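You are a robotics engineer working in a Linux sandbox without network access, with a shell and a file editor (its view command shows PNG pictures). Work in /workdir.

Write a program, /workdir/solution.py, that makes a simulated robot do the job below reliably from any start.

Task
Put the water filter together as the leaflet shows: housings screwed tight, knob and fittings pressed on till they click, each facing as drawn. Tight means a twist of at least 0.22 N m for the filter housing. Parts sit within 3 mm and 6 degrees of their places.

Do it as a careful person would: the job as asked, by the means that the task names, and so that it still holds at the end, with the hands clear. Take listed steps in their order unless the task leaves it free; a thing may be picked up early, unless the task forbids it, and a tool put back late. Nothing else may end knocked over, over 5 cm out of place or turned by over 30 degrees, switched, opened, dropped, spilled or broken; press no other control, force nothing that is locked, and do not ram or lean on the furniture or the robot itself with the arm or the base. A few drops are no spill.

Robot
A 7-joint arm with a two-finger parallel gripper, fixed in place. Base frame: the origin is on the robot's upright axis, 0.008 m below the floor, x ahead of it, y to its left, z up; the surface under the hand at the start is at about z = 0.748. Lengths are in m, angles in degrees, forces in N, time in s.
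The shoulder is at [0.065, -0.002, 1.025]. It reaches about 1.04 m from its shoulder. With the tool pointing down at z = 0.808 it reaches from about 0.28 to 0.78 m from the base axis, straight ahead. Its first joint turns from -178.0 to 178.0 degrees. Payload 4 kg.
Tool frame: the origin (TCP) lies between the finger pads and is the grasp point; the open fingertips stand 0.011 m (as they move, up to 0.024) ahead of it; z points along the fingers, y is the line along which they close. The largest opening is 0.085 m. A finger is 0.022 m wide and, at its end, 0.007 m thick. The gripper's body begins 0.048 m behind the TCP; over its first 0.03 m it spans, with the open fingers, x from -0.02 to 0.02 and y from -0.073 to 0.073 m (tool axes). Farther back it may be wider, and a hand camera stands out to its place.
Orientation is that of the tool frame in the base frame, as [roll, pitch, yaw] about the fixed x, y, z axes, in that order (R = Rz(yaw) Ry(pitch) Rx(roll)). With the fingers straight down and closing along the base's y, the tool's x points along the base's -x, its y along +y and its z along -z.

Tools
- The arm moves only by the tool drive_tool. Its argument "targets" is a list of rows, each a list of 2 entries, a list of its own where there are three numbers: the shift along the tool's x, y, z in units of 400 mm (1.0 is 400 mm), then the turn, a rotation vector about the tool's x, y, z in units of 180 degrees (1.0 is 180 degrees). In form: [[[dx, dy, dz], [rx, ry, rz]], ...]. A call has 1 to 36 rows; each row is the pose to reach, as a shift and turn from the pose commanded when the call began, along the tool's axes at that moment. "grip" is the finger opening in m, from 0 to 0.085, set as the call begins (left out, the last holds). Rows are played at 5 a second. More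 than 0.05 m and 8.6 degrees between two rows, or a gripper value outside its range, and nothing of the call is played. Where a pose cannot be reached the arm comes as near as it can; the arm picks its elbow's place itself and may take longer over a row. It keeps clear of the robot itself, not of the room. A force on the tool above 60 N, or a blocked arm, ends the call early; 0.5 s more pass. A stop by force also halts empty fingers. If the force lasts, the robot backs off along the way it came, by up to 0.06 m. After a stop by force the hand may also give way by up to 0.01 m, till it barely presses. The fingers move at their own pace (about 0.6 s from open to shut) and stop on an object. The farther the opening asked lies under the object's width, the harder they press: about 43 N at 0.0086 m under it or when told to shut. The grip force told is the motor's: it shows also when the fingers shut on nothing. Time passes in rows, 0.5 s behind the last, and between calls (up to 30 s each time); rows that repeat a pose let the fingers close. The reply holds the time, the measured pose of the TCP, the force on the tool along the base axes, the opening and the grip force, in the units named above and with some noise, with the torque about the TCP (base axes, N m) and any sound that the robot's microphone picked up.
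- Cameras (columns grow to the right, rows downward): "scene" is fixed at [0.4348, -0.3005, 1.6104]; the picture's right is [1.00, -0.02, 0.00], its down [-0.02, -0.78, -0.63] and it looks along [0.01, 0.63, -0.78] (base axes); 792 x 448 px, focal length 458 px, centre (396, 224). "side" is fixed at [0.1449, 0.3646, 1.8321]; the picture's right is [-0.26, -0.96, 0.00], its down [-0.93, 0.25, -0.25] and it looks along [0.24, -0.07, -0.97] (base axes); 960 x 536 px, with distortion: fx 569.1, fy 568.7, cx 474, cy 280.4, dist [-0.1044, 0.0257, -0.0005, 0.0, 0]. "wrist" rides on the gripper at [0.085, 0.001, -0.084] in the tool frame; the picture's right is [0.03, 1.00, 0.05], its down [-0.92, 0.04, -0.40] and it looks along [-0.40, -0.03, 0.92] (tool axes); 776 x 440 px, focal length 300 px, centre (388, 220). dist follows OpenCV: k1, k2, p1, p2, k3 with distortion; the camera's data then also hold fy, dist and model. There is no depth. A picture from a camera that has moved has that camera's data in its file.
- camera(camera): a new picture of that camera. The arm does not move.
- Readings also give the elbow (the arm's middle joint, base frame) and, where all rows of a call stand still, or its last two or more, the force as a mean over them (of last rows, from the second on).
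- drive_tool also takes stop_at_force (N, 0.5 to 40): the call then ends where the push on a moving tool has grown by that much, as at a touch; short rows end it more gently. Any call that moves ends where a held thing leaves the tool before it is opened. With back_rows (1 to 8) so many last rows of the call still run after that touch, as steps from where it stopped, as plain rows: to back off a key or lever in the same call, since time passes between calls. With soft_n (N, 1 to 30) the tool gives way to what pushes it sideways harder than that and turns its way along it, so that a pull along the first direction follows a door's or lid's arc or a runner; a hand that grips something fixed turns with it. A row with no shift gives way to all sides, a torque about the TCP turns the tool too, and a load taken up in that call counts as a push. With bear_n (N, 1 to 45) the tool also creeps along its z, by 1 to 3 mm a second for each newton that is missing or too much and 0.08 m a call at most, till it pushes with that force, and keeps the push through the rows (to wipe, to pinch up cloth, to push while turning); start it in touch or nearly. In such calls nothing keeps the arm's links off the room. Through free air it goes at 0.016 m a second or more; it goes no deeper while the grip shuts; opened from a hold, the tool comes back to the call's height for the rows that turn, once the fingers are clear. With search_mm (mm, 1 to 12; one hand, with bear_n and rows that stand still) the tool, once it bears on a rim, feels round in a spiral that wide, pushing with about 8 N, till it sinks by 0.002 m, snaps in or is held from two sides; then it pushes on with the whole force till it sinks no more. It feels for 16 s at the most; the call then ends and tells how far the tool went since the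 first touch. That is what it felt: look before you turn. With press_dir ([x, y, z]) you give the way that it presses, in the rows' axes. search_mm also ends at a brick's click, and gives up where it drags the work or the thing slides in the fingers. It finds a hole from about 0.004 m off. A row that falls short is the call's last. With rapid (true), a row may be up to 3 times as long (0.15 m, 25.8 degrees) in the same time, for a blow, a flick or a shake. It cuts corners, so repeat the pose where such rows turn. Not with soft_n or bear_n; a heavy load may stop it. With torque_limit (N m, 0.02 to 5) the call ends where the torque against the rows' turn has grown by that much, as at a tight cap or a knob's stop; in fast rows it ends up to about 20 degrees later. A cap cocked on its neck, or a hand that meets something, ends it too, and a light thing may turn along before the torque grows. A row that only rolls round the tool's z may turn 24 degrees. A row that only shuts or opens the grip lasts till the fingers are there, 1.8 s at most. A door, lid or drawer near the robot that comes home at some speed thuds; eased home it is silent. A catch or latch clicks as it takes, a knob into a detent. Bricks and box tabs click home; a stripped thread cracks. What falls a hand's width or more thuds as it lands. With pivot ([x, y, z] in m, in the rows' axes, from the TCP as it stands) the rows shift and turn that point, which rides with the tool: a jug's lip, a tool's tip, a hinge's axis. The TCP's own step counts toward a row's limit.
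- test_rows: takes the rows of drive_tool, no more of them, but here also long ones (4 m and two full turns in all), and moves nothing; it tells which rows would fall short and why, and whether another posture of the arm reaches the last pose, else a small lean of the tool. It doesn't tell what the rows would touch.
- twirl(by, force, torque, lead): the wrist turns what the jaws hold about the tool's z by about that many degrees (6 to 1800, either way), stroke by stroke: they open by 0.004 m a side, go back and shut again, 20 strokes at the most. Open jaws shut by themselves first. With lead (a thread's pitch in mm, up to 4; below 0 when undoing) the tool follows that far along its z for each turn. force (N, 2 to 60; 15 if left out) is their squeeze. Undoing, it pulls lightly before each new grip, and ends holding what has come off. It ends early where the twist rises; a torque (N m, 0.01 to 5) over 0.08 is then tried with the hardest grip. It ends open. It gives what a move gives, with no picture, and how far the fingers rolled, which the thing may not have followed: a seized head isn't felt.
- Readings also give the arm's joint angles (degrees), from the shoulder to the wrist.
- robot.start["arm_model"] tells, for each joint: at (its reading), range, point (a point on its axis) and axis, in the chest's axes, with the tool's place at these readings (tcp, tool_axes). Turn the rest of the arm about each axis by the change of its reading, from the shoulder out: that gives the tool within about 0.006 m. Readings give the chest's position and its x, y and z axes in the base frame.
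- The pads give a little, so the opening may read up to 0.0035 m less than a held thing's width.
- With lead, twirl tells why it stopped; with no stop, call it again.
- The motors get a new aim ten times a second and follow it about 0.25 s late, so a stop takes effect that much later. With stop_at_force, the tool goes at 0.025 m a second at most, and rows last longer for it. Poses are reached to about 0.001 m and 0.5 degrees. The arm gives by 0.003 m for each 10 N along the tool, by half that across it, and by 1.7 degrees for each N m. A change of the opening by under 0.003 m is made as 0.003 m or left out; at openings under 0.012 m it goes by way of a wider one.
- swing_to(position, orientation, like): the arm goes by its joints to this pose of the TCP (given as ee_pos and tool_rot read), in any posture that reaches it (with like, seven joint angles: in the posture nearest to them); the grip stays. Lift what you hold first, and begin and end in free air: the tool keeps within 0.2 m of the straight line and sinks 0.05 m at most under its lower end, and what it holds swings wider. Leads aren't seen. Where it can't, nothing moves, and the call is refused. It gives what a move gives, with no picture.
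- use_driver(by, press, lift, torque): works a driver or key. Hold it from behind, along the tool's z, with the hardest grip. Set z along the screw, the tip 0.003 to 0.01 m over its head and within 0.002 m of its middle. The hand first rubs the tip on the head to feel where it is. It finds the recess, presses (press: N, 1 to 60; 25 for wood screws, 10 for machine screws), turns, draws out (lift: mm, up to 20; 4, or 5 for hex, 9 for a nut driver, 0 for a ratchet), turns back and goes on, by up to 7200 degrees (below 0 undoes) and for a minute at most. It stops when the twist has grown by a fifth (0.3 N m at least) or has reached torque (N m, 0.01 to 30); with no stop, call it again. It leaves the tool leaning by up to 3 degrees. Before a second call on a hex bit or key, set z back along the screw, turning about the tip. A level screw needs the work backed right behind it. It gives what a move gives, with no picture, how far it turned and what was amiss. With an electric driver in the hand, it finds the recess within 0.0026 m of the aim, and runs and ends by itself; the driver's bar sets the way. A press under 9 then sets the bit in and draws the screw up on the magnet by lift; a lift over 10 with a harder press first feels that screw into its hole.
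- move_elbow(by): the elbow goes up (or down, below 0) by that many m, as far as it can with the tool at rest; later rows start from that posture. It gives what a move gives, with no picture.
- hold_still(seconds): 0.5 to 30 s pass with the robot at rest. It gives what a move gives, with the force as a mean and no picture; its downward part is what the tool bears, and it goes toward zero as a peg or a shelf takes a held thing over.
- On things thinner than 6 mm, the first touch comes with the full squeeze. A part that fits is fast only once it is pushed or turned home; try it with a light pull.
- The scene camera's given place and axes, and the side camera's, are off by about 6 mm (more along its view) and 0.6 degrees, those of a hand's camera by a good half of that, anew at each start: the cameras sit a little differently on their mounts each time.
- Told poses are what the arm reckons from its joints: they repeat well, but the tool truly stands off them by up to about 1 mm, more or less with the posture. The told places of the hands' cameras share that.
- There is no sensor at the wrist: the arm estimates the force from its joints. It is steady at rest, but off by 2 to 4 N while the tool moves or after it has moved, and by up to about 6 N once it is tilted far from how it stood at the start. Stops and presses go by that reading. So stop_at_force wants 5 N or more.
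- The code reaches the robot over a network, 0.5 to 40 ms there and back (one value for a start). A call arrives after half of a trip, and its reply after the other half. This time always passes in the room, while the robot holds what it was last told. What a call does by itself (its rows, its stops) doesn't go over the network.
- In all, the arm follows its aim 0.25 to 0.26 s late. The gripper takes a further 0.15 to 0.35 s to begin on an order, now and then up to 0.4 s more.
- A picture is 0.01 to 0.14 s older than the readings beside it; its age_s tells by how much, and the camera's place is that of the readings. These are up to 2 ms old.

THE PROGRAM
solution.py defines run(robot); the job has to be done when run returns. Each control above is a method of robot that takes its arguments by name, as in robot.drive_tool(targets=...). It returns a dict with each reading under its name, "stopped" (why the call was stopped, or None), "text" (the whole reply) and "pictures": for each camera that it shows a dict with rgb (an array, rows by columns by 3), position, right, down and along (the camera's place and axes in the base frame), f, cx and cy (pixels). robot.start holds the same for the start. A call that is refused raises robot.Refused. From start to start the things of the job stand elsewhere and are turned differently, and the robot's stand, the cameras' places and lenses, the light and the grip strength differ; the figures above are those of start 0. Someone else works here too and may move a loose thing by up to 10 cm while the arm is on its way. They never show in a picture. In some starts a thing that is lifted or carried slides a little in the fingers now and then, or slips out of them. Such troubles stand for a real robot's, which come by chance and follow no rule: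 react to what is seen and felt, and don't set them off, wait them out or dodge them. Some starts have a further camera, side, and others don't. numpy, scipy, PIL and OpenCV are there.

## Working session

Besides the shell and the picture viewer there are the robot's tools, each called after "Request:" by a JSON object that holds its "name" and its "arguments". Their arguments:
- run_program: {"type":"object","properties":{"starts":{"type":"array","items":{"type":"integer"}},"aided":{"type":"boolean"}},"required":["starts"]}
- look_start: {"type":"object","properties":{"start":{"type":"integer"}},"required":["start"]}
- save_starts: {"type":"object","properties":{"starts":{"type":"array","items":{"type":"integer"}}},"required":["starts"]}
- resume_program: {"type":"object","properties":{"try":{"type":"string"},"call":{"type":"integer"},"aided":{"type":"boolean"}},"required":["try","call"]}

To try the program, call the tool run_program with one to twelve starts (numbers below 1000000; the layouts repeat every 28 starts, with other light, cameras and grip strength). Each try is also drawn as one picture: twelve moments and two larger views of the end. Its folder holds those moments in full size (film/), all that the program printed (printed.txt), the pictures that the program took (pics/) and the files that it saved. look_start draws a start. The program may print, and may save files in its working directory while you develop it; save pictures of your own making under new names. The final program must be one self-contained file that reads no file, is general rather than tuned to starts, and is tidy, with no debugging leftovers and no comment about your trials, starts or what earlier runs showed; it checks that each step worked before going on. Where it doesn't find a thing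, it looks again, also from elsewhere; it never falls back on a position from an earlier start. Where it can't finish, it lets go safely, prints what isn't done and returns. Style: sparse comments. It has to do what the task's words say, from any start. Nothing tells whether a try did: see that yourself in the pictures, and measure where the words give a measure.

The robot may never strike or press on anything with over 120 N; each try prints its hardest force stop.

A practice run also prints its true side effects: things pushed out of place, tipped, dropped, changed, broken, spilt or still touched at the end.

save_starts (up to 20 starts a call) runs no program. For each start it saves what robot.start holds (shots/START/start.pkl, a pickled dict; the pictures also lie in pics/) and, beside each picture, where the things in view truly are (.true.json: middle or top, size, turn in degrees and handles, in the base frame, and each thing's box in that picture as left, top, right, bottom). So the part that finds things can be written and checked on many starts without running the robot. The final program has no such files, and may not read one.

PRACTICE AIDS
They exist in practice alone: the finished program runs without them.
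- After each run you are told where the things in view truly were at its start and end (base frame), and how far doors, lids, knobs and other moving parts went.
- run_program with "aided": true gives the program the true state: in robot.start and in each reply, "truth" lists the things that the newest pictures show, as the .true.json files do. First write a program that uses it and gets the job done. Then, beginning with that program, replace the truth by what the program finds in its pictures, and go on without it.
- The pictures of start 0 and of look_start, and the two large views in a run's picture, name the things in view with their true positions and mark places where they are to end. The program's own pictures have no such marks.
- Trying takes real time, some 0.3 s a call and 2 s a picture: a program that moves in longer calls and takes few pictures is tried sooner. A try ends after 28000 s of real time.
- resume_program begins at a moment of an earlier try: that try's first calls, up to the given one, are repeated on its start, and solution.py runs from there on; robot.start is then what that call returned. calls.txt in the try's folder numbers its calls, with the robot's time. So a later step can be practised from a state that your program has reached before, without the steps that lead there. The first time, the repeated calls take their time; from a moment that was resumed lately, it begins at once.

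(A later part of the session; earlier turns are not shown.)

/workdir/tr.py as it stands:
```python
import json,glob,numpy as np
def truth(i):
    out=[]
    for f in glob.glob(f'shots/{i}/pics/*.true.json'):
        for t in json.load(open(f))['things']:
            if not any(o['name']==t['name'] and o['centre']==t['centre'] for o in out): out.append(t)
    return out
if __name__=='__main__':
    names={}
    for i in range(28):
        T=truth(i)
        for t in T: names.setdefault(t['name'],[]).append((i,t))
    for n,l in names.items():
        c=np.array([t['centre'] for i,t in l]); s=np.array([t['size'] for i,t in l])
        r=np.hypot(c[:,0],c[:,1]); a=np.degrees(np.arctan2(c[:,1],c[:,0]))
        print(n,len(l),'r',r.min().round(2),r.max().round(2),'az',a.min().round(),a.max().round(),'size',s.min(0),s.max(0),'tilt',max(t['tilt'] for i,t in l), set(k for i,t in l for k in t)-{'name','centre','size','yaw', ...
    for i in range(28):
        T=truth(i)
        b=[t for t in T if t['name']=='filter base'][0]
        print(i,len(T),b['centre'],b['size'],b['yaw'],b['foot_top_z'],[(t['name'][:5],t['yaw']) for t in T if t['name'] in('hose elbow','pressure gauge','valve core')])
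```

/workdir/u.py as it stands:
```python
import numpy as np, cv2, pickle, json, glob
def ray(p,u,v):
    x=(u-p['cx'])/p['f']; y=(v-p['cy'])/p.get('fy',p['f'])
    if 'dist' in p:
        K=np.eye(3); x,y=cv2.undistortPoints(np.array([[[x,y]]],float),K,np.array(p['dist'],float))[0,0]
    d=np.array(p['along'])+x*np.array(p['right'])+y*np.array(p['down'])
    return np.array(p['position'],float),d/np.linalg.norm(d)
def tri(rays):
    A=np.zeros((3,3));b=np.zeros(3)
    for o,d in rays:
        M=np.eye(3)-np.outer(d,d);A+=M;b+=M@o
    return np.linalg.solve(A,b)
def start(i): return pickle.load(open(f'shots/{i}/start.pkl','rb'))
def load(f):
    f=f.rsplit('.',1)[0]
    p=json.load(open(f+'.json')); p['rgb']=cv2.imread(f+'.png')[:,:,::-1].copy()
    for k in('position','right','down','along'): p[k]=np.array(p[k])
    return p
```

Request:
{"name": "run_program", "arguments": {"starts": [0], "aided": true}}

```text
start 0: the program ran to its end; ended at 19 s after 14 calls; force stops 0; side effects: none; picture: runs/003_start0/film.png
truly, at the start (base frame, m): filter base middle [0.444, 0.335, 0.771], turned -87.0 degrees; sealing ring middle [0.316, 0.759, 0.773], turned 57.0 degrees; core tube middle [0.231, 0.712, 0.82], turned 179.0 degrees; white sediment cartridge middle [0.129, 0.658, 0.815], turned 14.0 degrees; sealing ring middle [0.36, 0.685, 0.773], turned 15.0 degrees; core tube middle [0.257, 0.65, 0.82], turned 122.0 degrees; black carbon cartridge middle [0.182, 0.572, 0.815], turned -173.0 degrees; sealing ring middle [0.401, 0.614, 0.773], turned -158.0 degrees; core tube middle [0.303, 0.577, 0.82], turned 86.0 degrees; orange ceramic cartridge middle [0.216, 0.494, 0.815], turned -152.0 degrees; valve core middle [0.668, 0.12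, 0.785], turned 35.0 degrees; filter housing middle [0.507, 0.107, 0.822], turned -25.0 degrees; filter housing middle [0.582, 0.071, 0.822], turned 66.0 degrees; filter housing middle [0.631, -0.019, 0.822], turned -23.0 degrees; hose elbow middle [0.692, 0.232, 0.788], turned -55.0 degrees; pressure gauge middle [0.61, 0.195, 0.797], turned -36.0 degrees
truly, at the end (base frame, m): filter base middle [0.444, 0.335, 0.771], turned -87.0 degrees; sealing ring middle [0.316, 0.759, 0.773], turned 57.0 degrees; core tube middle [0.231, 0.712, 0.82], turned 179.0 degrees; white sediment cartridge middle [0.129, 0.658, 0.815], turned 14.0 degrees; sealing ring middle [0.36, 0.685, 0.773], turned 15.0 degrees; core tube middle [0.257, 0.65, 0.82], turned 122.0 degrees; black carbon cartridge middle [0.182, 0.572, 0.815], turned -173.0 degrees; sealing ring middle [0.401, 0.614, 0.773], turned -158.0 degrees; core tube middle [0.303, 0.577, 0.82], turned 86.0 degrees; orange ceramic cartridge middle [0.216, 0.494, 0.815], turned -152.0 degrees; valve core middle [0.668, 0.12, 0.785], turned 35.0 degrees; filter housing middle [0.507, 0.107, 0.822], turned -25.0 degrees; filter housing middle [0.582, 0.071, 0.822], turned 66.0 degrees; filter housing middle [0.631, -0.019, 0.822], turned -23.0 degrees; hose elbow middle [0.692, 0.232, 0.788], turned -55.0 degrees; pressure gauge middle [0.61, 0.195, 0.797], turned -36.0 degrees

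joints allow a turn about the tool's z of: [360.0, -100.0]
chest position: [-0.0001, -0.0001, 1.0247]
chest axes: [[1.0, 0.0, 0.0], [0.0, 1.0, 0.0], [0.0, 0.0, 1.0]] ['stopped', 'text', 't', 'ee_pos', 'tool_rot', 'force', 'torque', 'grip_width', 'finger_force', 'joint angles', 'elbow', "joints allow a turn about the tool's z of", 'chest position', 'chest axes', 'truth', 'pictures'] []
taken
cmd [0.3585 0.3305 0.8983] [ 180.   30. -177.] 
 t: 12.5
ee_pos: [0.2685, 0.3584, 0.9147]
tool_rot: [179.5, 30.5, -177.6]
force: [1.2, -1.0, -3.0]
torque: [0.38, -0.01, 0.02]
grip_width: 0.0851
finger_force: 0.2
joint angles: [32.2, 53.6, -85.3, 117.0, 77.8, 94.5, 37.8]
elbow: [0.35, 0.1689, 1.2787]
joints allow a turn about the tool's z of: [220.0, -140.0]
chest position: [-0.0001, -0.0001, 1.0247]
chest axes: [[1.0, 0.0001, 0.0], [-0.0001, 1.0, 0.0], [0.0, 0.0, 1.0]] ['stopped', 'text', 't', 'ee_pos', 'tool_rot', 'force', 'torque', 'grip_width', 'finger_force', 'joint angles', 'elbow', "joints allow a turn about the tool's z of", 'chest position', 'chest axes', 'truth', 'pictures'] []
taken
cmd [0.6271 0.138  0.9911] [ 180.   -0. -160.] 
 t: 14.8
ee_pos: [0.5361, 0.1634, 1.0072]
tool_rot: [179.4, 0.4, -160.1]
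force: [-0.6, 0.5, -1.6]
torque: [-0.27, 0.24, -0.14]
grip_width: 0.0851
finger_force: 0.1
joint angles: [-14.0, 68.3, -109.8, 75.3, 72.3, 112.8, 131.0]
elbow: [0.4339, -0.1081, 1.186]
joints allow a turn about the tool's z of: [340.0, -40.0]
chest position: [-0.0001, -0.0001, 1.0247]
chest axes: [[1.0, -0.0001, 0.0], [0.0001, 1.0, 0.0], [0.0, 0.0, 1.0]] ['stopped', 'text', 't', 'ee_pos', 'tool_rot', 'force', 'torque', 'grip_width', 'finger_force', 'joint angles', 'elbow', "joints allow a turn about the tool's z of", 'chest position', 'chest axes', 'truth', 'pictures'] []
taken
cmd [0.2825 0.6197 0.9911] [-180.    0. -120.] 
 t: 19.0
ee_pos: [0.1935, 0.6473, 1.0084]
tool_rot: [-179.7, 0.6, -120.3]
force: [-0.4, -0.8, -0.7]
torque: [-0.07, 0.03, -0.19]
grip_width: 0.0851
finger_force: 0.3
joint angles: [69.4, 64.6, -76.9, 21.7, 69.0, 108.4, 148.1]
elbow: [0.2021, 0.35, 1.2111]
joints allow a turn about the tool's z of: [320.0, -20.0]
chest position: [-0.0001, -0.0001, 1.0247]
chest axes: [[1.0, 0.0, 0.0], [0.0, 1.0, 0.0], [0.0, 0.0, 1.0]] ['stopped', 'text', 't', 'ee_pos', 'tool_rot', 'force', 'torque', 'grip_width', 'finger_force', 'joint angles', 'elbow', "joints allow a turn about the tool's z of", 'chest position', 'chest axes', 'truth', 'pictures'] []
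taken
```

```bash
cd /workdir; ls runs/003_start0 runs/003_start0/pics; cat runs/003_start0/calls.txt | cut -c1-200; grep -v chest runs/003_start0/printed.txt | cut -c1-400 | head -50
```

```text
runs/003_start0:
calls.txt
film
film.png
pics
printed.txt
solution.py

runs/003_start0/pics:
000_scene.json
000_scene.png
000_side.json
000_side.png
000_wrist.json
000_wrist.png
002_wrist.json
002_wrist.png
005_wrist.json
005_wrist.png
007_wrist.json
007_wrist.png
010_wrist.json
010_wrist.png
012_wrist.json
012_wrist.png
014_wrist.json
014_wrist.png
017_wrist.json
017_wrist.png
1 3.2 s drive_tool
2 3.2 s camera
3 5.6 s drive_tool
4 5.6 s camera
5 8.2 s drive_tool
6 8.3 s camera
7 11.1 s drive_tool
8 11.1 s camera
9 12.5 s drive_tool
10 12.6 s camera
11 14.8 s drive_tool
12 14.8 s camera
13 19.0 s drive_tool
14 19.1 s camera
[{'name': 'filter base', 'centre': [0.444, 0.335, 0.771], 'size': [0.27, 0.134, 0.045], 'yaw': -87.0, 'tilt': 0, 'foot_top_z': [0.749, 0.793]}, {'name': 'sealing ring', 'centre': [0.316, 0.759, 0.773], 'size': [0.054, 0.054, 0.005], 'yaw': 57.0, 'tilt': 0, 'foot_top_z': [0.771, 0.776]}, {'name': 'core tube', 'centre': [0.231, 0.712, 0.82], 'size': [0.015, 0.015, 0.114], 'yaw': 179.0, 'tilt': 0, 'f
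cmd [0.6265 0.5315 1.0434] [-180.   25. -135.] 
 t: 3.2
ee_pos: [0.6271, 0.5307, 1.0438]
tool_rot: [179.9, 25.2, -134.9]
force: [0.8, -1.1, -1.5]
torque: [0.09, 0.07, -0.12]
grip_width: 0.0851
finger_force: 0.0
joint angles: [36.4, 54.5, -27.5, 29.0, 24.2, 74.0, 175.5]
elbow: [0.3381, 0.1969, 1.2719]
joints allow a turn about the tool's z of: [360.0, 0.0]
taken
cmd [0.6088 0.6552 1.0072] [ 180.   25. -135.] 
 t: 5.6
ee_pos: [0.619, 0.5837, 1.0274]
tool_rot: [-180.0, 25.0, -135.2]
force: [1.2, -0.2, -1.8]
torque: [0.05, 0.21, -0.01]
grip_width: 0.0851
finger_force: 0.2
joint angles: [44.9, 67.1, -59.5, 5.1, 59.8, 85.4, 175.5]
elbow: [0.3388, 0.2661, 1.1941]
out of reach, approached as far as the arm can: row 2 (row 2: joint 7 at its end (1 is at the shoulder); short by 0.031 m and 0.0 degrees)
joints allow a turn about the tool's z of: [350.0, 0.0]
taken
cmd [0.7502 0.5138 1.0072] [ 180.   25. -135.] 
 t: 8.2
ee_pos: [0.6591, 0.5406, 1.0269]
tool_rot: [179.8, 25.6, -135.3]
force: [0.5, -1.0, -1.9]
torque: [0.25, 0.16, -0.21]
grip_width: 0.0851
finger_force: 0.0
joint angles: [36.8, 69.4, -101.4, 12.8, 98.5, 87.1, 174.8]
elbow: [0.381, 0.2239, 1.179]
out of reach, approached as far as the arm can: row 2 (row 2: joint 7 at its end (1 is at the shoulder); short by 0.02 m and 0.0 degrees)
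joints allow a turn about the tool's z of: [350.0, 0.0]
taken
cmd [0.429  0.3342 0.9253] [ 180.    0. -177.] 
 t: 11.1
ee_pos: [0.3385, 0.3609, 0.9416]
tool_rot: [179.8, 0.5, -177.2]
force: [0.4, 2.1, -1.6]
torque: [-0.44, 0.13, -0.17]
grip_width: 0.0851
finger_force: 0.1
joint angles: [11.8, 65.5, -99.3, 92.6, 65.5, 97.3, 74.9]
elbow: [0.4351, 0.0649, 1.2049]
joints allow a turn about the tool's z of: [360.0, -100.0]
```

```bash
cd /workdir; cat > z.py <<'E'
import sys,cv2
f=sys.argv[1]; im=cv2.imread(f)
if len(sys.argv)>3:
    x0,y0,x1,y1=map(int,sys.argv[3:7]); im=im[y0:y1,x0:x1]
s=float(sys.argv[2]); cv2.imwrite('v/z.png',cv2.resize(im,None,fx=s,fy=s,interpolation=cv2.INTER_CUBIC))
E
python3 z.py runs/003_start0/pics/002_wrist.png 2
```

```text
(no output)
```

View /workdir/v/z.png

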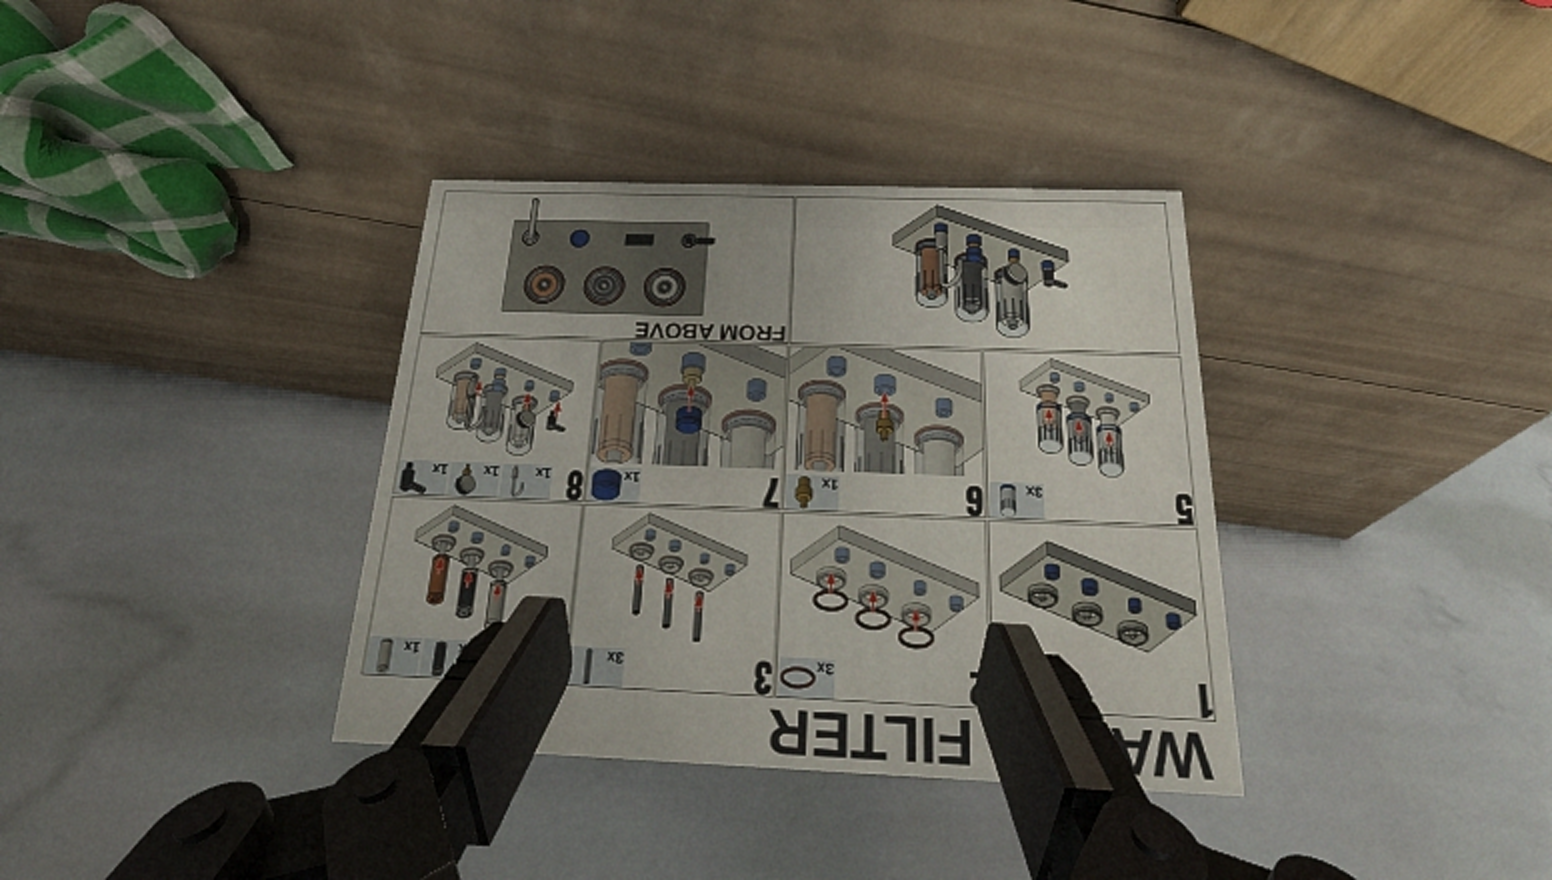

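```bash
cd /workdir; python3 -c "
import cv2,numpy as np
d='runs/003_start0/pics/'
ims=[cv2.imread(d+f'{n}_wrist.png')[::-1,::-1] for n in ('010','012','014','017')]
cv2.imwrite('v/z.png',np.vstack([np.hstack(ims[:2]),np.hstack(ims[2:])]))"
```

```text
(no output)
```

View /workdir/v/z.png

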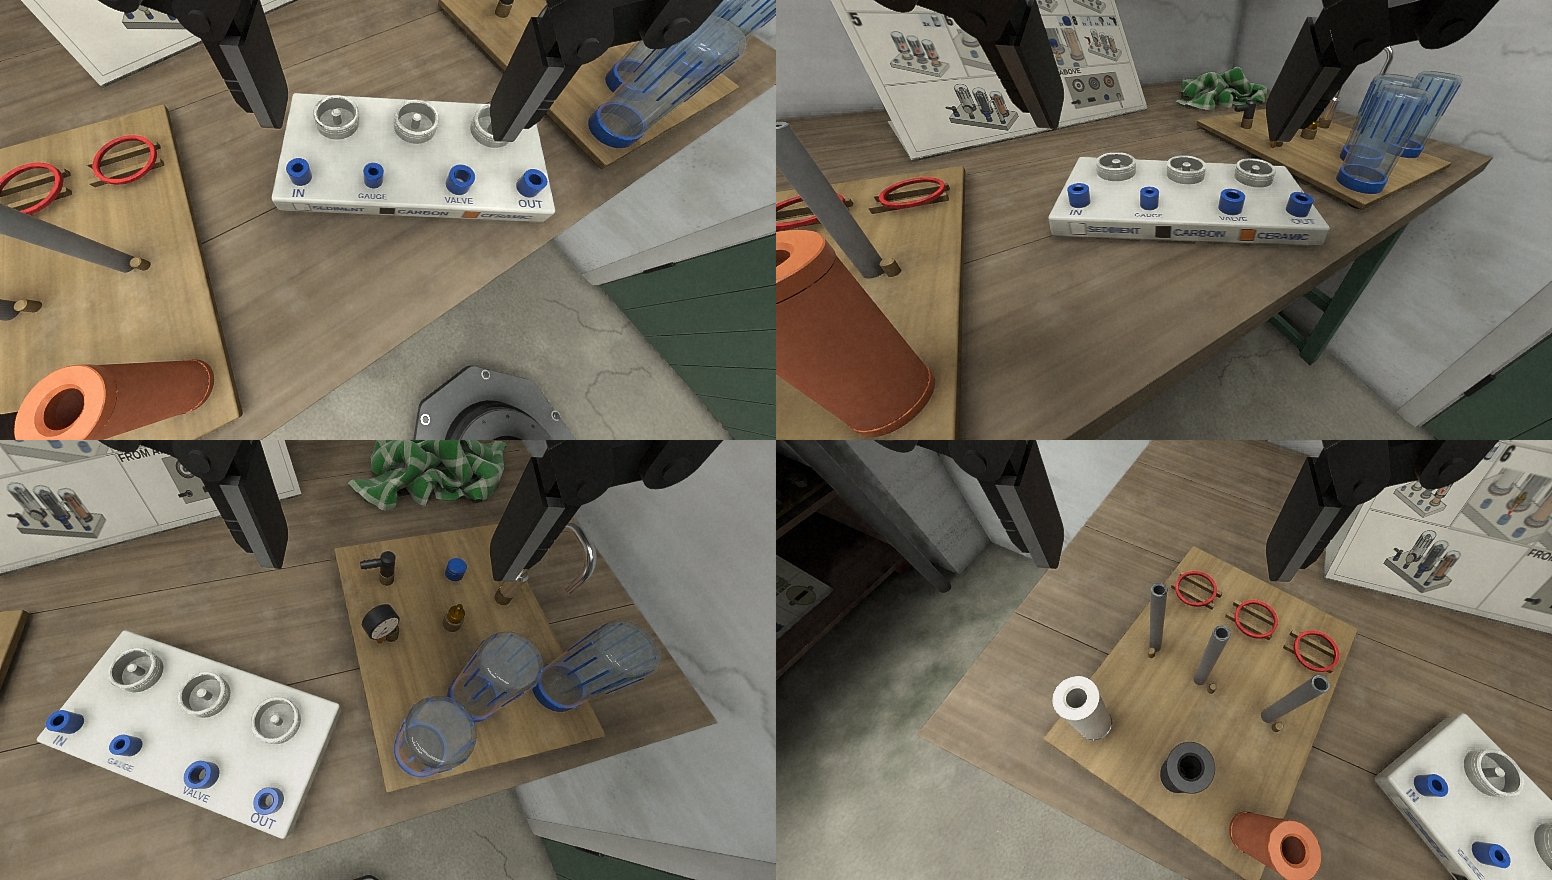

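```bash
cd /workdir; mkdir -p src; cat > src/a_arm.py <<'E'
import cv2
import numpy as np
from scipy import ndimage
from scipy.optimize import least_squares
from scipy.spatial.transform import Rotation

UP = np.array([0.0, 0.0, 1.0])


def rotvec(v):
    return cv2.Rodrigues(np.asarray(v, float))[0]


def rot_z(deg):
    return rotvec(UP * np.radians(deg))


def heading(deg):
    return rot_z(deg)[:, 0]


def bearing(v):
    return float(np.degrees(np.arctan2(v[1], v[0])))


def wrap(deg, period=360.0):
    return (deg + period / 2) % period - period / 2


def unit(v):
    return v / np.linalg.norm(v, axis=-1, keepdims=True)


def tool_down(yaw, lean=0.0):
    """Fingers down, camera towards yaw; lean tips the wrist over to the camera's side."""
    return rot_z(yaw) @ rotvec([0, np.radians(lean), 0]) @ np.diag([1.0, -1.0, -1.0])


class Kinematics:
    def __init__(self, start):
        model = start["arm_model"]
        chest = np.array(start["chest position"])
        self.zero = np.array(model["at"])
        self.limits = np.array(model["range"])
        self.points = np.array(model["point"]) + chest
        self.axes = unit(np.array(model["axis"]))
        self.tcp = np.array(model["tcp"]) + chest
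        self.rot = Rotation.from_euler("xyz", start["tool_rot"], degrees=True).as_matrix()

    def azimuth(self, p):
        return bearing(np.asarray(p)[:2] - self.points[0, :2])

    def forward(self, q):
        R, t, axes, points = np.eye(3), np.zeros(3), [], []
        for axis, point, angle in zip(self.axes, self.points, np.radians(q - self.zero)):
            axes.append(R @ axis)
            points.append(R @ point + t)
            step = rotvec(axis * angle)
            t = t + R @ (point - step @ point)
            R = R @ step
        p = R @ self.tcp + t
        jacobian = np.vstack([np.cross(axes, p - np.array(points)).T, np.array(axes).T])
        return p, R @ self.rot, jacobian

    def inverse(self, p, R, swivel):
        """Joint angles with the elbow up and the third joint at swivel, or None."""
        az = self.azimuth(p)
        q = np.array([az, 40, swivel, 70, -0.7 * swivel, 70, wrap(bearing(R[:, 1]) + 90 - az)], float)
        free = [0, 1, 3, 4, 5, 6]
        for _ in range(40):
            at, rot, jacobian = self.forward(q)
            error = np.r_[p - at, Rotation.from_matrix(R @ rot.T).as_rotvec()]
            if np.abs(error).max() < 1e-4:
                q[6] = wrap(q[6])
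                return q
            J = jacobian[:, free]
            step = np.degrees(np.linalg.solve(J.T @ J + 1e-5 * np.eye(6), J.T @ error))
            q[free] += step * min(1.0, 25 / np.abs(step).max())
            q[3] = max(q[3], 1.0)
        return None

    def posture(self, p, R, margin=12.0):
        """The most upright posture that keeps clear of the joints' ends, or None."""
        margins = np.array([5, 5, 5, 6, 5, 3, margin])
        for swivel in (0, 12, -12, 24, -24, 36, -36, 50, -50, 65, -65):
            q = self.inverse(np.asarray(p, float), R, swivel)
            if q is None and swivel == 0:
                break
            if q is not None and (q > self.limits[:, 0] + margins).all() and (q < self.limits[:, 1] - margins).all():
                return q
        return None


class Arm:
    def __init__(self, robot):
        self.robot = robot
        self.kin = Kinematics(robot.start)
        self.note(robot.start)
        self.aim_p, self.aim_R = self.p, self.R

    def note(self, reply):
        self.reply = reply
        self.p = np.array(reply["ee_pos"])
        self.R = Rotation.from_euler("xyz", reply["tool_rot"], degrees=True).as_matrix()
        self.q = np.array(reply["joint angles"])
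        self.force = np.array(reply["force"])
        self.width = reply["grip_width"]
        return reply

    def play(self, poses, **options):
        rows = [[(self.aim_R.T @ (p - self.aim_p) / 0.4).tolist(),
                 (Rotation.from_matrix(self.aim_R.T @ R).as_rotvec() / np.pi).tolist()] for p, R in poses]
        reply = self.note(self.robot.drive_tool(targets=rows, **options))
        cut_short = reply["stopped"] or "out of reach" in reply["text"]
        self.aim_p, self.aim_R = (self.p, self.R) if cut_short else poses[-1]
        return not cut_short

    def line(self, p, R=None, step=0.04, turn=8.0, dwell=0, **options):
        p = np.asarray(p, float)
        R = self.aim_R if R is None else R
        p0, R0 = self.aim_p, self.aim_R
        spin = Rotation.from_matrix(R0.T @ R).as_rotvec()
        n = int(max(1, np.ceil(np.linalg.norm(p - p0) / step), np.ceil(np.degrees(np.linalg.norm(spin)) / turn)))
        poses = [(p0 + (p - p0) * k / n, R0 @ rotvec(spin * k / n)) for k in range(1, n + 1)] + [(p, R)] * dwell
        return all(self.play(poses[k:k + 36], **options) for k in range(0, len(poses), 36))

    def swing(self, p, R, q=None):
        q = self.kin.posture(p, R) if q is None else q
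        euler = Rotation.from_matrix(R).as_euler("xyz", degrees=True)
        self.note(self.robot.swing_to(position=list(map(float, p)), orientation=euler.tolist(), like=q.tolist()))
        self.aim_p, self.aim_R = np.array(p, float), R

    def grip(self, width):
        self.play([(self.aim_p, self.aim_R)], grip=float(width))
E
cat > src/x_dbg.py <<'E'

def say(a, tag=''):
    r = a.reply
    skip = ('t:', 'ee_pos', 'tool_rot', 'force:', 'torque:', 'grip_width', 'finger_force', 'joint angles', 'elbow', 'chest', 'joints allow')
    extra = [l for l in r['text'].split('\n') if not l.startswith(skip)]
    err = np.degrees(Rotation.from_matrix(a.R @ a.aim_R.T).as_rotvec())
    print(tag, 't', r['t'], 'p', r['ee_pos'], 'e', ((a.p - a.aim_p) * 1000).round(1), err.round(1), 'F', r['force'], 'T', r['torque'], 'w', r['grip_width'], r['finger_force'], 'q3,7', a.q[[2, 6]], r['stopped'] or '', *extra)
E
cat > e1.py <<'E'
def run(robot):
    a=Arm(robot)
    def view(t,yaw,lean,dist,safe=1.0):
        R=tool_down(yaw,lean); al=R@[-0.4,0,0.917]; c=np.array(t)-al*dist
        p=c-R@[0.085,0,-0.084]
        hi=p.copy(); hi[2]=max(p[2],safe)
        q=a.kin.posture(hi,R)
        if q is None: print('no',t,yaw,lean); return
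        a.swing(hi,R,q); print(q.round(1),a.q); say(a,'swing')
        a.line(p,dwell=2); say(a,'line')
        r=robot.camera(camera='wrist')
        pic=r['pictures']['wrist']
        print([k for k in r], (a.R.T@(pic['position']-a.p)).round(5), (a.R.T@pic['along']).round(4), pic['age_s'])
        if hi[2]>p[2]: a.line(hi)
    B=[0.444,0.335,0.78]
    for yaw in (-177,93,3,-87):
        view(B,yaw,0,0.2)
    view([0.41,0.28,0.785],-177,-10,0.15)
    view([0.41,0.42,0.785],-177,-10,0.15)
    view([0.47,0.335,0.785],-177,-10,0.15)
    view([0.47,0.335,0.785],-177,35,0.19)
    for yaw in (110,60,20,-20): view([0.69,0.18,0.79],yaw,0,0.2,0.98)
    view([0.69,0.2,0.80],110,35,0.2,0.98)
    view([0.66,0.17,0.80],130,35,0.22,0.98)
    view([0.72,0.07,0.84],125,30,0.2,0.98)
    view([0.40,0.62,0.775],-20,0,0.15,0.98)
    view([0.40,0.62,0.775],-30,35,0.18,0.98)
E
cat src/a_arm.py src/x_dbg.py e1.py > solution.py
```

```text
(no output)
```

Request:
{"name": "run_program", "arguments": {"starts": [0]}}

```text
start 0: the program ran to its end; ended at 111 s after 60 calls; force stops 0; side effects: none; picture: runs/004_start0/film.png
truly, at the start (base frame, m): filter base middle [0.444, 0.335, 0.771], turned -87.0 degrees; sealing ring middle [0.316, 0.759, 0.773], turned 57.0 degrees; core tube middle [0.231, 0.712, 0.82], turned 179.0 degrees; white sediment cartridge middle [0.129, 0.658, 0.815], turned 14.0 degrees; sealing ring middle [0.36, 0.685, 0.773], turned 15.0 degrees; core tube middle [0.257, 0.65, 0.82], turned 122.0 degrees; black carbon cartridge middle [0.182, 0.572, 0.815], turned -173.0 degrees; sealing ring middle [0.401, 0.614, 0.773], turned -158.0 degrees; core tube middle [0.303, 0.577, 0.82], turned 86.0 degrees; orange ceramic cartridge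 middle [0.216, 0.494, 0.815], turned -152.0 degrees; valve core middle [0.668, 0.12, 0.785], turned 35.0 degrees; filter housing middle [0.507, 0.107, 0.822], turned -25.0 degrees; filter housing middle [0.582, 0.071, 0.822], turned 66.0 degrees; filter housing middle [0.631, -0.019, 0.822], turned -23.0 degrees; hose elbow middle [0.692, 0.232, 0.788], turned -55.0 degrees; pressure gauge middle [0.61, 0.195, 0.797], turned -36.0 degrees
truly, at the end (base frame, m): filter base middle [0.444, 0.335, 0.771], turned -87.0 degrees; sealing ring middle [0.316, 0.759, 0.773], turned 57.0 degrees; core tube middle [0.231, 0.712, 0.82], turned 179.0 degrees; white sediment cartridge middle [0.129, 0.658, 0.815], turned 14.0 degrees; sealing ring middle [0.36, 0.685, 0.773], turned 15.0 degrees; core tube middle [0.257, 0.65, 0.82], turned 122.0 degrees; black carbon cartridge middle [0.182, 0.572, 0.815], turned -173.0 degrees; sealing ring middle [0.401, 0.614, 0.773], turned -158.0 degrees; core tube middle [0.303, 0.577, 0.82], turned 86.0 degrees; orange ceramic cartridge middle [0.216, 0.494, 0.815], turned -152.0 degrees; valve core middle [0.668, 0.12, 0.785], turned 35.0 degrees; filter housing middle [0.507, 0.107, 0.822], turned -25.0 degrees; filter housing middle [0.582, 0.071, 0.822], turned 66.0 degrees; filter housing middle [0.631, -0.019, 0.822], turned -23.0 degrees; hose elbow middle [0.692, 0.232, 0.788], turned -55.0 degrees; pressure gauge middle [0.61, 0.195, 0.797], turned -36.0 degrees
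 -0.7 -0.1] [0.  0.  0.1] F [-1.5, -0.1, -1.2] T [-0.15, -0.26, -0.19] w 0.0851 0.0 q3,7 [0.8 4.6] 
line t 85.8 p [0.6853, 0.1781, 0.889] e [-0.  -0.2 -0.4] [0.  0.  0.2] F [-0.5, 0.7, -0.2] T [-0.26, 0.02, -0.01] w 0.0851 0.0 q3,7 [0.5 4.6]  mean force: [-0.57, 0.66, -0.67]
['stopped', 'text', 'taken', 'pictures'] [ 0.08559  0.0008  -0.0821 ] [-0.3999 -0.0331  0.916 ] 0.027
[ 16.1  53.3   0.   34.4   0.   92.4 -36.1] [ 16.5  53.2   1.3  34.6  -1.1  92.1 -35.8]
swing t 89.7 p [0.6855, 0.182, 0.9796] e [ 0.2  0.3 -0.4] [ 0.1 -0.1 -0.1] F [0.3, 1.4, -1.6] T [-0.33, 0.17, -0.07] w 0.0851 0.0 q3,7 [  1.3 -35.8] 
line t 91.2 p [0.6852, 0.1819, 0.8894] e [-0.1  0.2 -0. ] [ 0.1 -0.1  0. ] F [1.4, -0.2, -2.8] T [-0.12, 0.33, -0.06] w 0.0851 0.0 q3,7 [  1.2 -35.6]  mean force: [1.72, -0.17, -2.82]
['stopped', 'text', 'taken', 'pictures'] [ 0.08576  0.0003  -0.08235] [-0.4003 -0.0319  0.9159] 0.036
[ 37.   63.8   0.   22.   34.3 103.1  78.4] [ 37.1  63.6   0.7  22.3  33.5 102.8  78.6]
swing t 98.8 p [0.6723, 0.2499, 0.9804] e [0.4 0.2 0.4] [ 0.1 -0.   0.3] F [-1.2, -0.5, -3.5] T [-0.12, -0.27, -0.13] w 0.0851 0.0 q3,7 [ 0.7 78.6] 
line t 100.4 p [0.6715, 0.2497, 0.8837] e [-0.4 -0.  -0.6] [-0.  -0.   0.1] F [-0.6, -0.1, -1.2] T [-0.03, -0.15, 0.03] w 0.0851 0.1 q3,7 [ 0.4 69.7]  mean force: [-0.16, 0.11, -2.04]
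['stopped', 'text', 'taken', 'pictures'] [ 0.0852   0.00055 -0.08237] [-0.4002 -0.0335  0.9158] 0.027
[39.1 40.7  0.  69.7 36.9 72.9 78.7] [38.7 40.7 -0.8 69.9 37.7 72.9 78.1]
swing t 104.4 p [0.6151, 0.2236, 0.9798] e [ 0.1 -0.  -0.2] [-0.1 -0.2  0.2] F [2.6, 0.5, -1.8] T [-0.13, 0.26, -0.26] w 0.0851 0.0 q3,7 [-0.8 78.1] 
line t 105.9 p [0.615, 0.2234, 0.8945] e [-0.  -0.2 -0.2] [-0.2 -0.1 -0. ] F [0.7, 1.0, -2.0] T [-0.28, 0.11, -0.14] w 0.0851 0.1 q3,7 [ 0.2 70.6]  mean force: [0.85, 1.18, -2.33]
['stopped', 'text', 'taken', 'pictures'] [ 0.08559  0.00044 -0.08253] [-0.4001 -0.0315  0.9159] 0.048
[23.1 43.5  0.  61.5 31.1 71.1 92.6] [22.7 43.6 -0.8 61.3 31.6 71.4 92.3]
swing t 108.5 p [0.6945, 0.1071, 0.98] e [ 0.5 -0.1  0. ] [ 0.1  0.1 -0.1] F [0.8, -0.5, -1.6] T [-0.09, 0.12, -0.13] w 0.0851 0.1 q3,7 [-0.8 92.3] 
line t 109.8 p [0.6946, 0.1066, 0.9286] e [ 0.6 -0.6  0. ] [-0.1 -0.1 -0.1] F [0.4, 0.5, -1.3] T [-0.2, -0.05, -0.13] w 0.0851 0.0 q3,7 [-0.2 88.2]  mean force: [0.39, 0.47, -1.43]
['stopped', 'text', 'taken', 'pictures'] [ 8.574e-02  3.000e-05 -8.253e-02] [-0.3994 -0.0316  0.9162] 0.053
no [0.4, 0.62, 0.775] -20 0
no [0.4, 0.62, 0.775] -30 35
```

```bash
cd /workdir; ls runs/004_start0/pics/*wrist.png | xargs -n1 basename | tr '\n' ' '; cat > m.py <<'E'
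import sys,cv2,glob,numpy as np
# m.py dir scale cols x0 y0 x1 y1 idx...   (pictures turned upright)
d=sys.argv[1]; s=float(sys.argv[2]); cols=int(sys.argv[3]); x0,y0,x1,y1=map(int,sys.argv[4:8])
fs=sorted(glob.glob(f'runs/{d}*/pics/*wrist.png'))
ims=[]
for i in sys.argv[8:]:
    im=cv2.imread(fs[int(i)])[y0:y1,x0:x1][::-1,::-1]
    im=cv2.resize(im,None,fx=s,fy=s,interpolation=cv2.INTER_CUBIC if s>=1 else cv2.INTER_AREA); cv2.putText(im,i,(5,20),0,0.6,(0,255,255),1); ims.append(im)
while len(ims)%cols: ims.append(ims[0]*0)
cv2.imwrite('v/z.png',np.vstack([np.hstack(ims[k:k+cols]) for k in range(0,len(ims),cols)]))
E
python3 m.py 004 2.4 2 228 130 548 310 5 6 7 8
```

```text
000_wrist.png 003_wrist.png 009_wrist.png 014_wrist.png 019_wrist.png 024_wrist.png 029_wrist.png 034_wrist.png 039_wrist.png 044_wrist.png 049_wrist.png 054_wrist.png 059_wrist.png 064_wrist.png 069_wrist.png 073_wrist.png 
```

View /workdir/v/z.png

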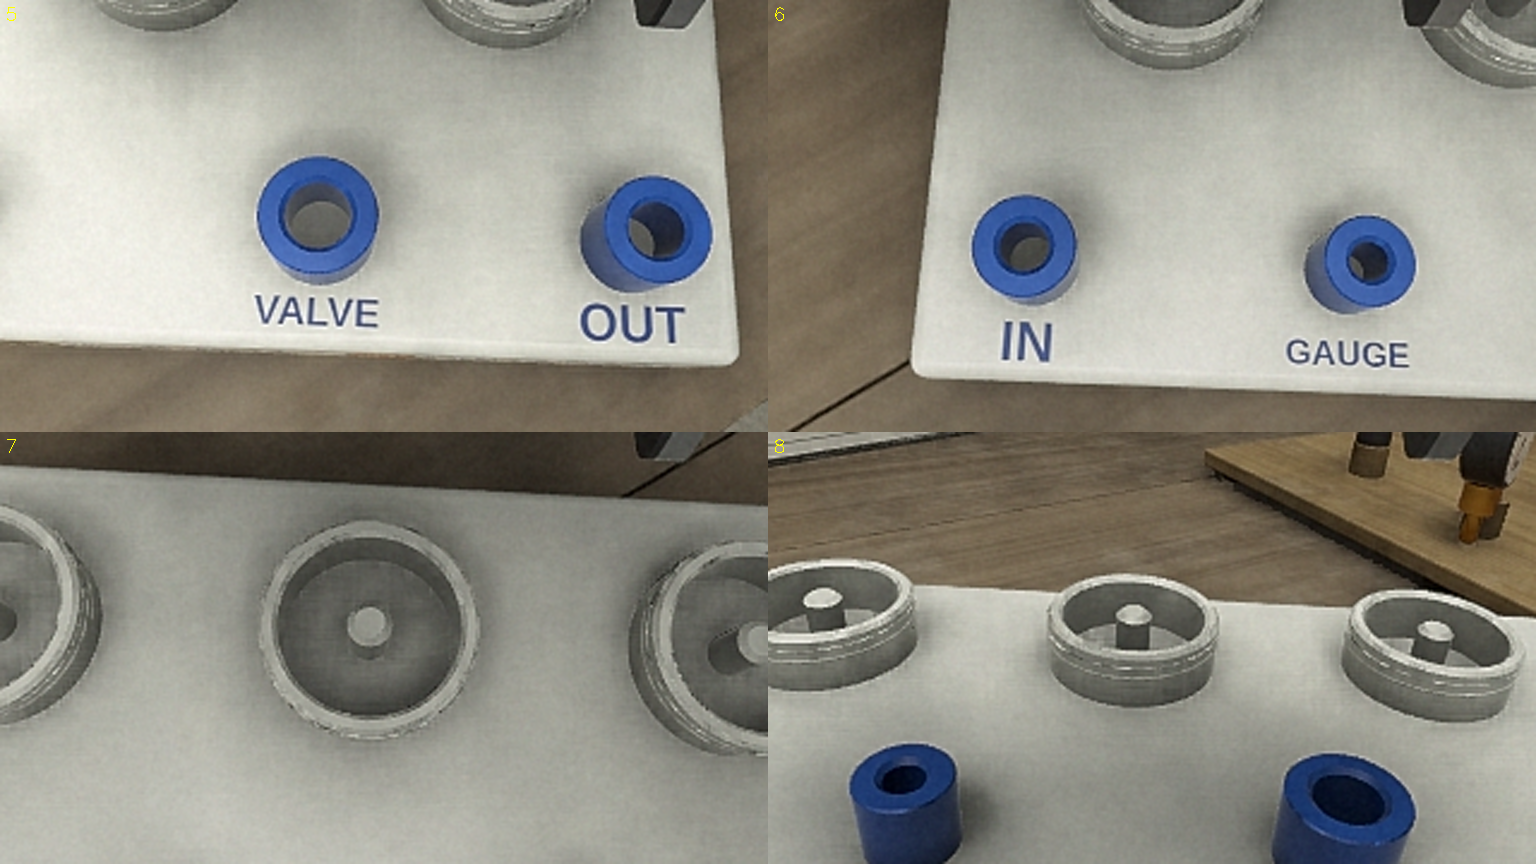

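```bash
cd /workdir; python3 m.py 004 1.9 2 228 100 638 330 9 11 13 14; cp v/z.png v/z1.png;  python3 m.py 004 1.6 1 0 0 776 440 15
```

```text
(no output)
```

View /workdir/v/z1.png

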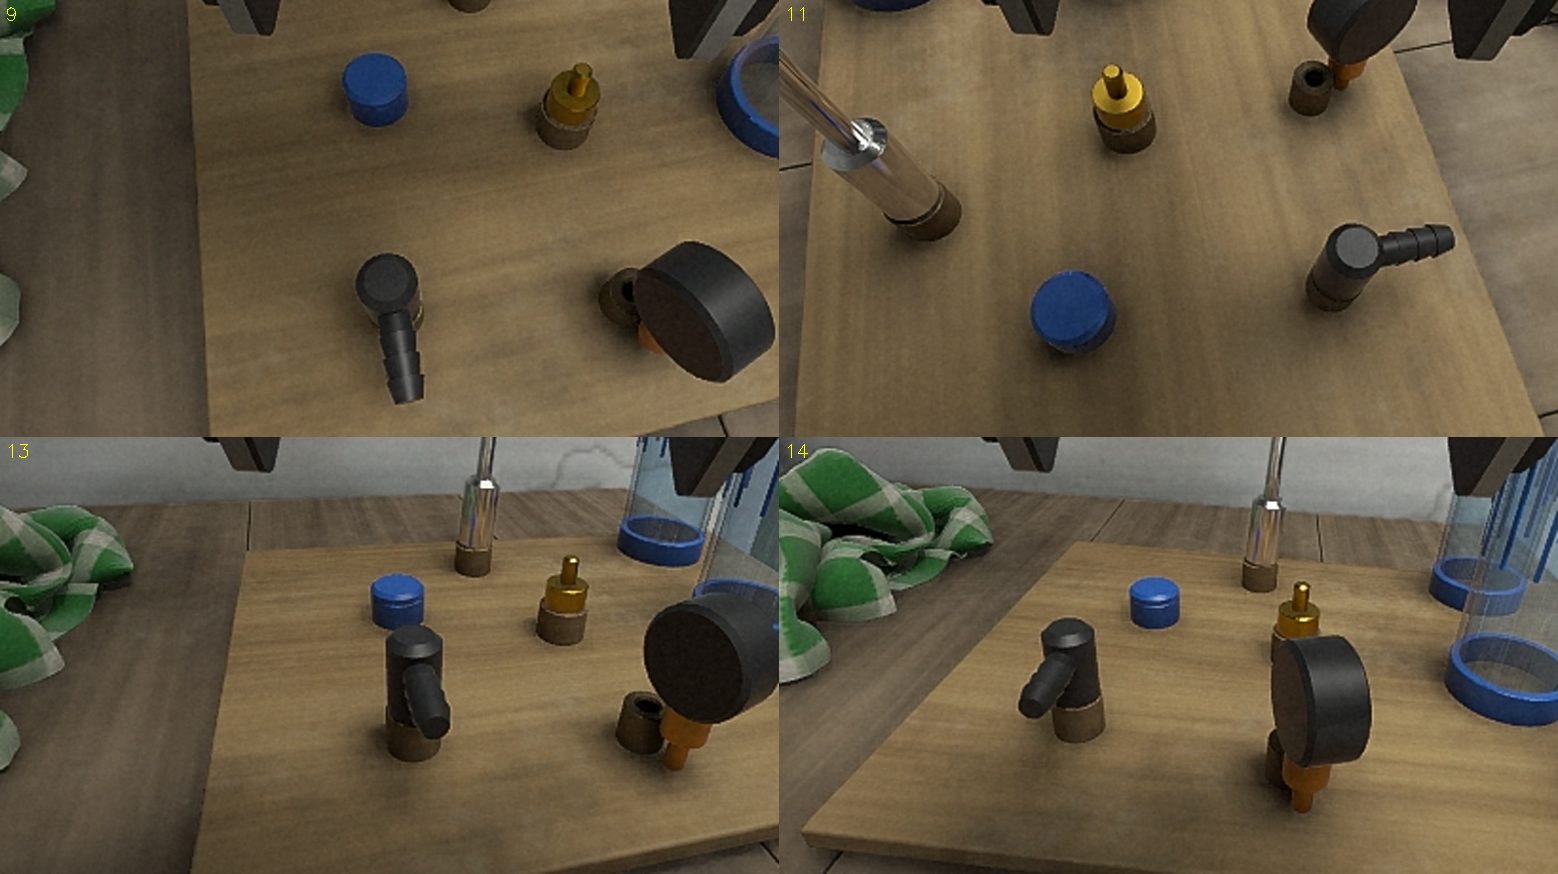

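View /workdir/v/z.png

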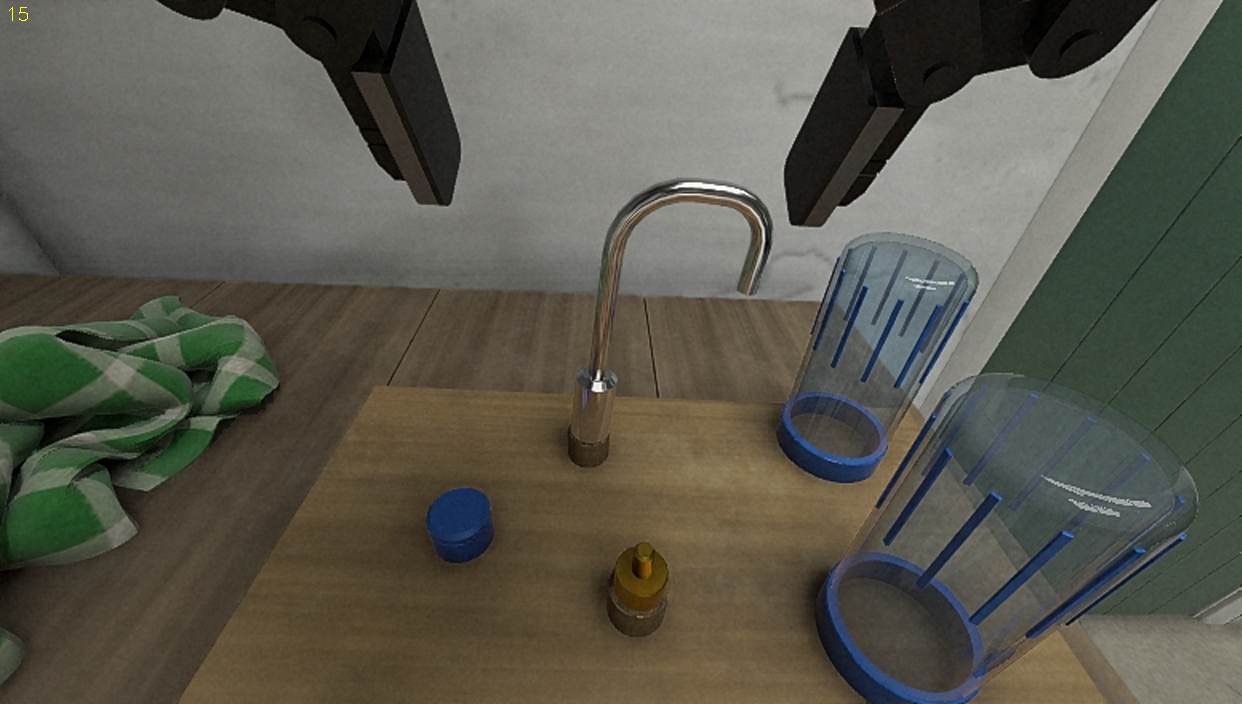

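Request:
{"name": "save_starts", "arguments": {"starts": [28,56,29,57]}}

```text
shots/28: start.pkl, pics/000_scene.true.json, pics/000_wrist.true.json, pics/000_side.true.json
shots/56: start.pkl, pics/000_scene.true.json, pics/000_wrist.true.json, pics/000_side.true.json
shots/29: start.pkl, pics/000_scene.true.json, pics/000_wrist.true.json, pics/000_side.true.json
shots/57: start.pkl, pics/000_scene.true.json, pics/000_wrist.true.json, pics/000_side.true.json
```

```bash
cd /workdir; python3 -c "
from tr import *
from u import *
for i in (0,28,56,1,29,57):
    print(i,[(t['name'][:8],t['centre'],t['yaw'],t['size'][0]) for t in truth(i) if t['name'][:8] in('filter b','pressure','hose elb','white se')])
# rectified right boards from the side camera
ims=[]
for i in range(28):
    T=truth(i); s=start(i)['pictures']
    v=[t for t in T if t['name']=='valve core'][0]
    p=s['scene']; d=np.array(v['centre'])+[0,0,0.02]-p['position']; z=d@p['along']
    u0=p['cx']+p['f']*(d@p['right'])/z; v0=p['cy']+p['f']*(d@p['down'])/z; k=z/p['f']/0.0014
    M=np.array([[k,0,112-k*u0],[0,k,125-k*v0]])
    im=cv2.warpAffine(p['rgb'][:,:,::-1],M,(224,200),flags=cv2.INTER_CUBIC); cv2.putText(im,str(i),(5,20),0,0.6,(0,255,255),1); ims.append(im)
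cv2.imwrite('v/z.png',np.vstack([np.hstack(ims[k:k+7]) for k in range(0,28,7)]))
"
```

```text
0 [('filter b', [0.444, 0.335, 0.771], -87.0, 0.27), ('white se', [0.129, 0.658, 0.815], 14.0, 0.035), ('hose elb', [0.692, 0.232, 0.788], -55.0, 0.044), ('pressure', [0.61, 0.195, 0.797], -36.0, 0.039)]
28 [('filter b', [0.444, 0.335, 0.771], -87.0, 0.27), ('white se', [0.129, 0.658, 0.815], 14.0, 0.035), ('hose elb', [0.692, 0.232, 0.788], -55.0, 0.044), ('pressure', [0.61, 0.195, 0.797], -36.0, 0.039)]
56 [('filter b', [0.444, 0.335, 0.771], -87.0, 0.27), ('white se', [0.129, 0.658, 0.815], 14.0, 0.035), ('hose elb', [0.692, 0.232, 0.788], -55.0, 0.044), ('pressure', [0.61, 0.195, 0.797], -36.0, 0.039)]
1 [('filter b', [0.426, 0.369, 0.768], -65.0, 0.28), ('white se', [0.187, 0.55, 0.813], 148.0, 0.037), ('hose elb', [0.624, 0.213, 0.785], -155.0, 0.045), ('pressure', [0.712, 0.269, 0.794], -125.0, 0.04)]
29 [('filter b', [0.426, 0.369, 0.768], -65.0, 0.28), ('white se', [0.187, 0.55, 0.813], 148.0, 0.037), ('hose elb', [0.624, 0.213, 0.785], -155.0, 0.045), ('pressure', [0.712, 0.269, 0.794], -125.0, 0.04)]
57 [('filter b', [0.426, 0.369, 0.768], -65.0, 0.28), ('white se', [0.187, 0.55, 0.813], 148.0, 0.037), ('hose elb', [0.624, 0.213, 0.785], -155.0, 0.045), ('pressure', [0.712, 0.269, 0.794], -125.0, 0.04)]
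```

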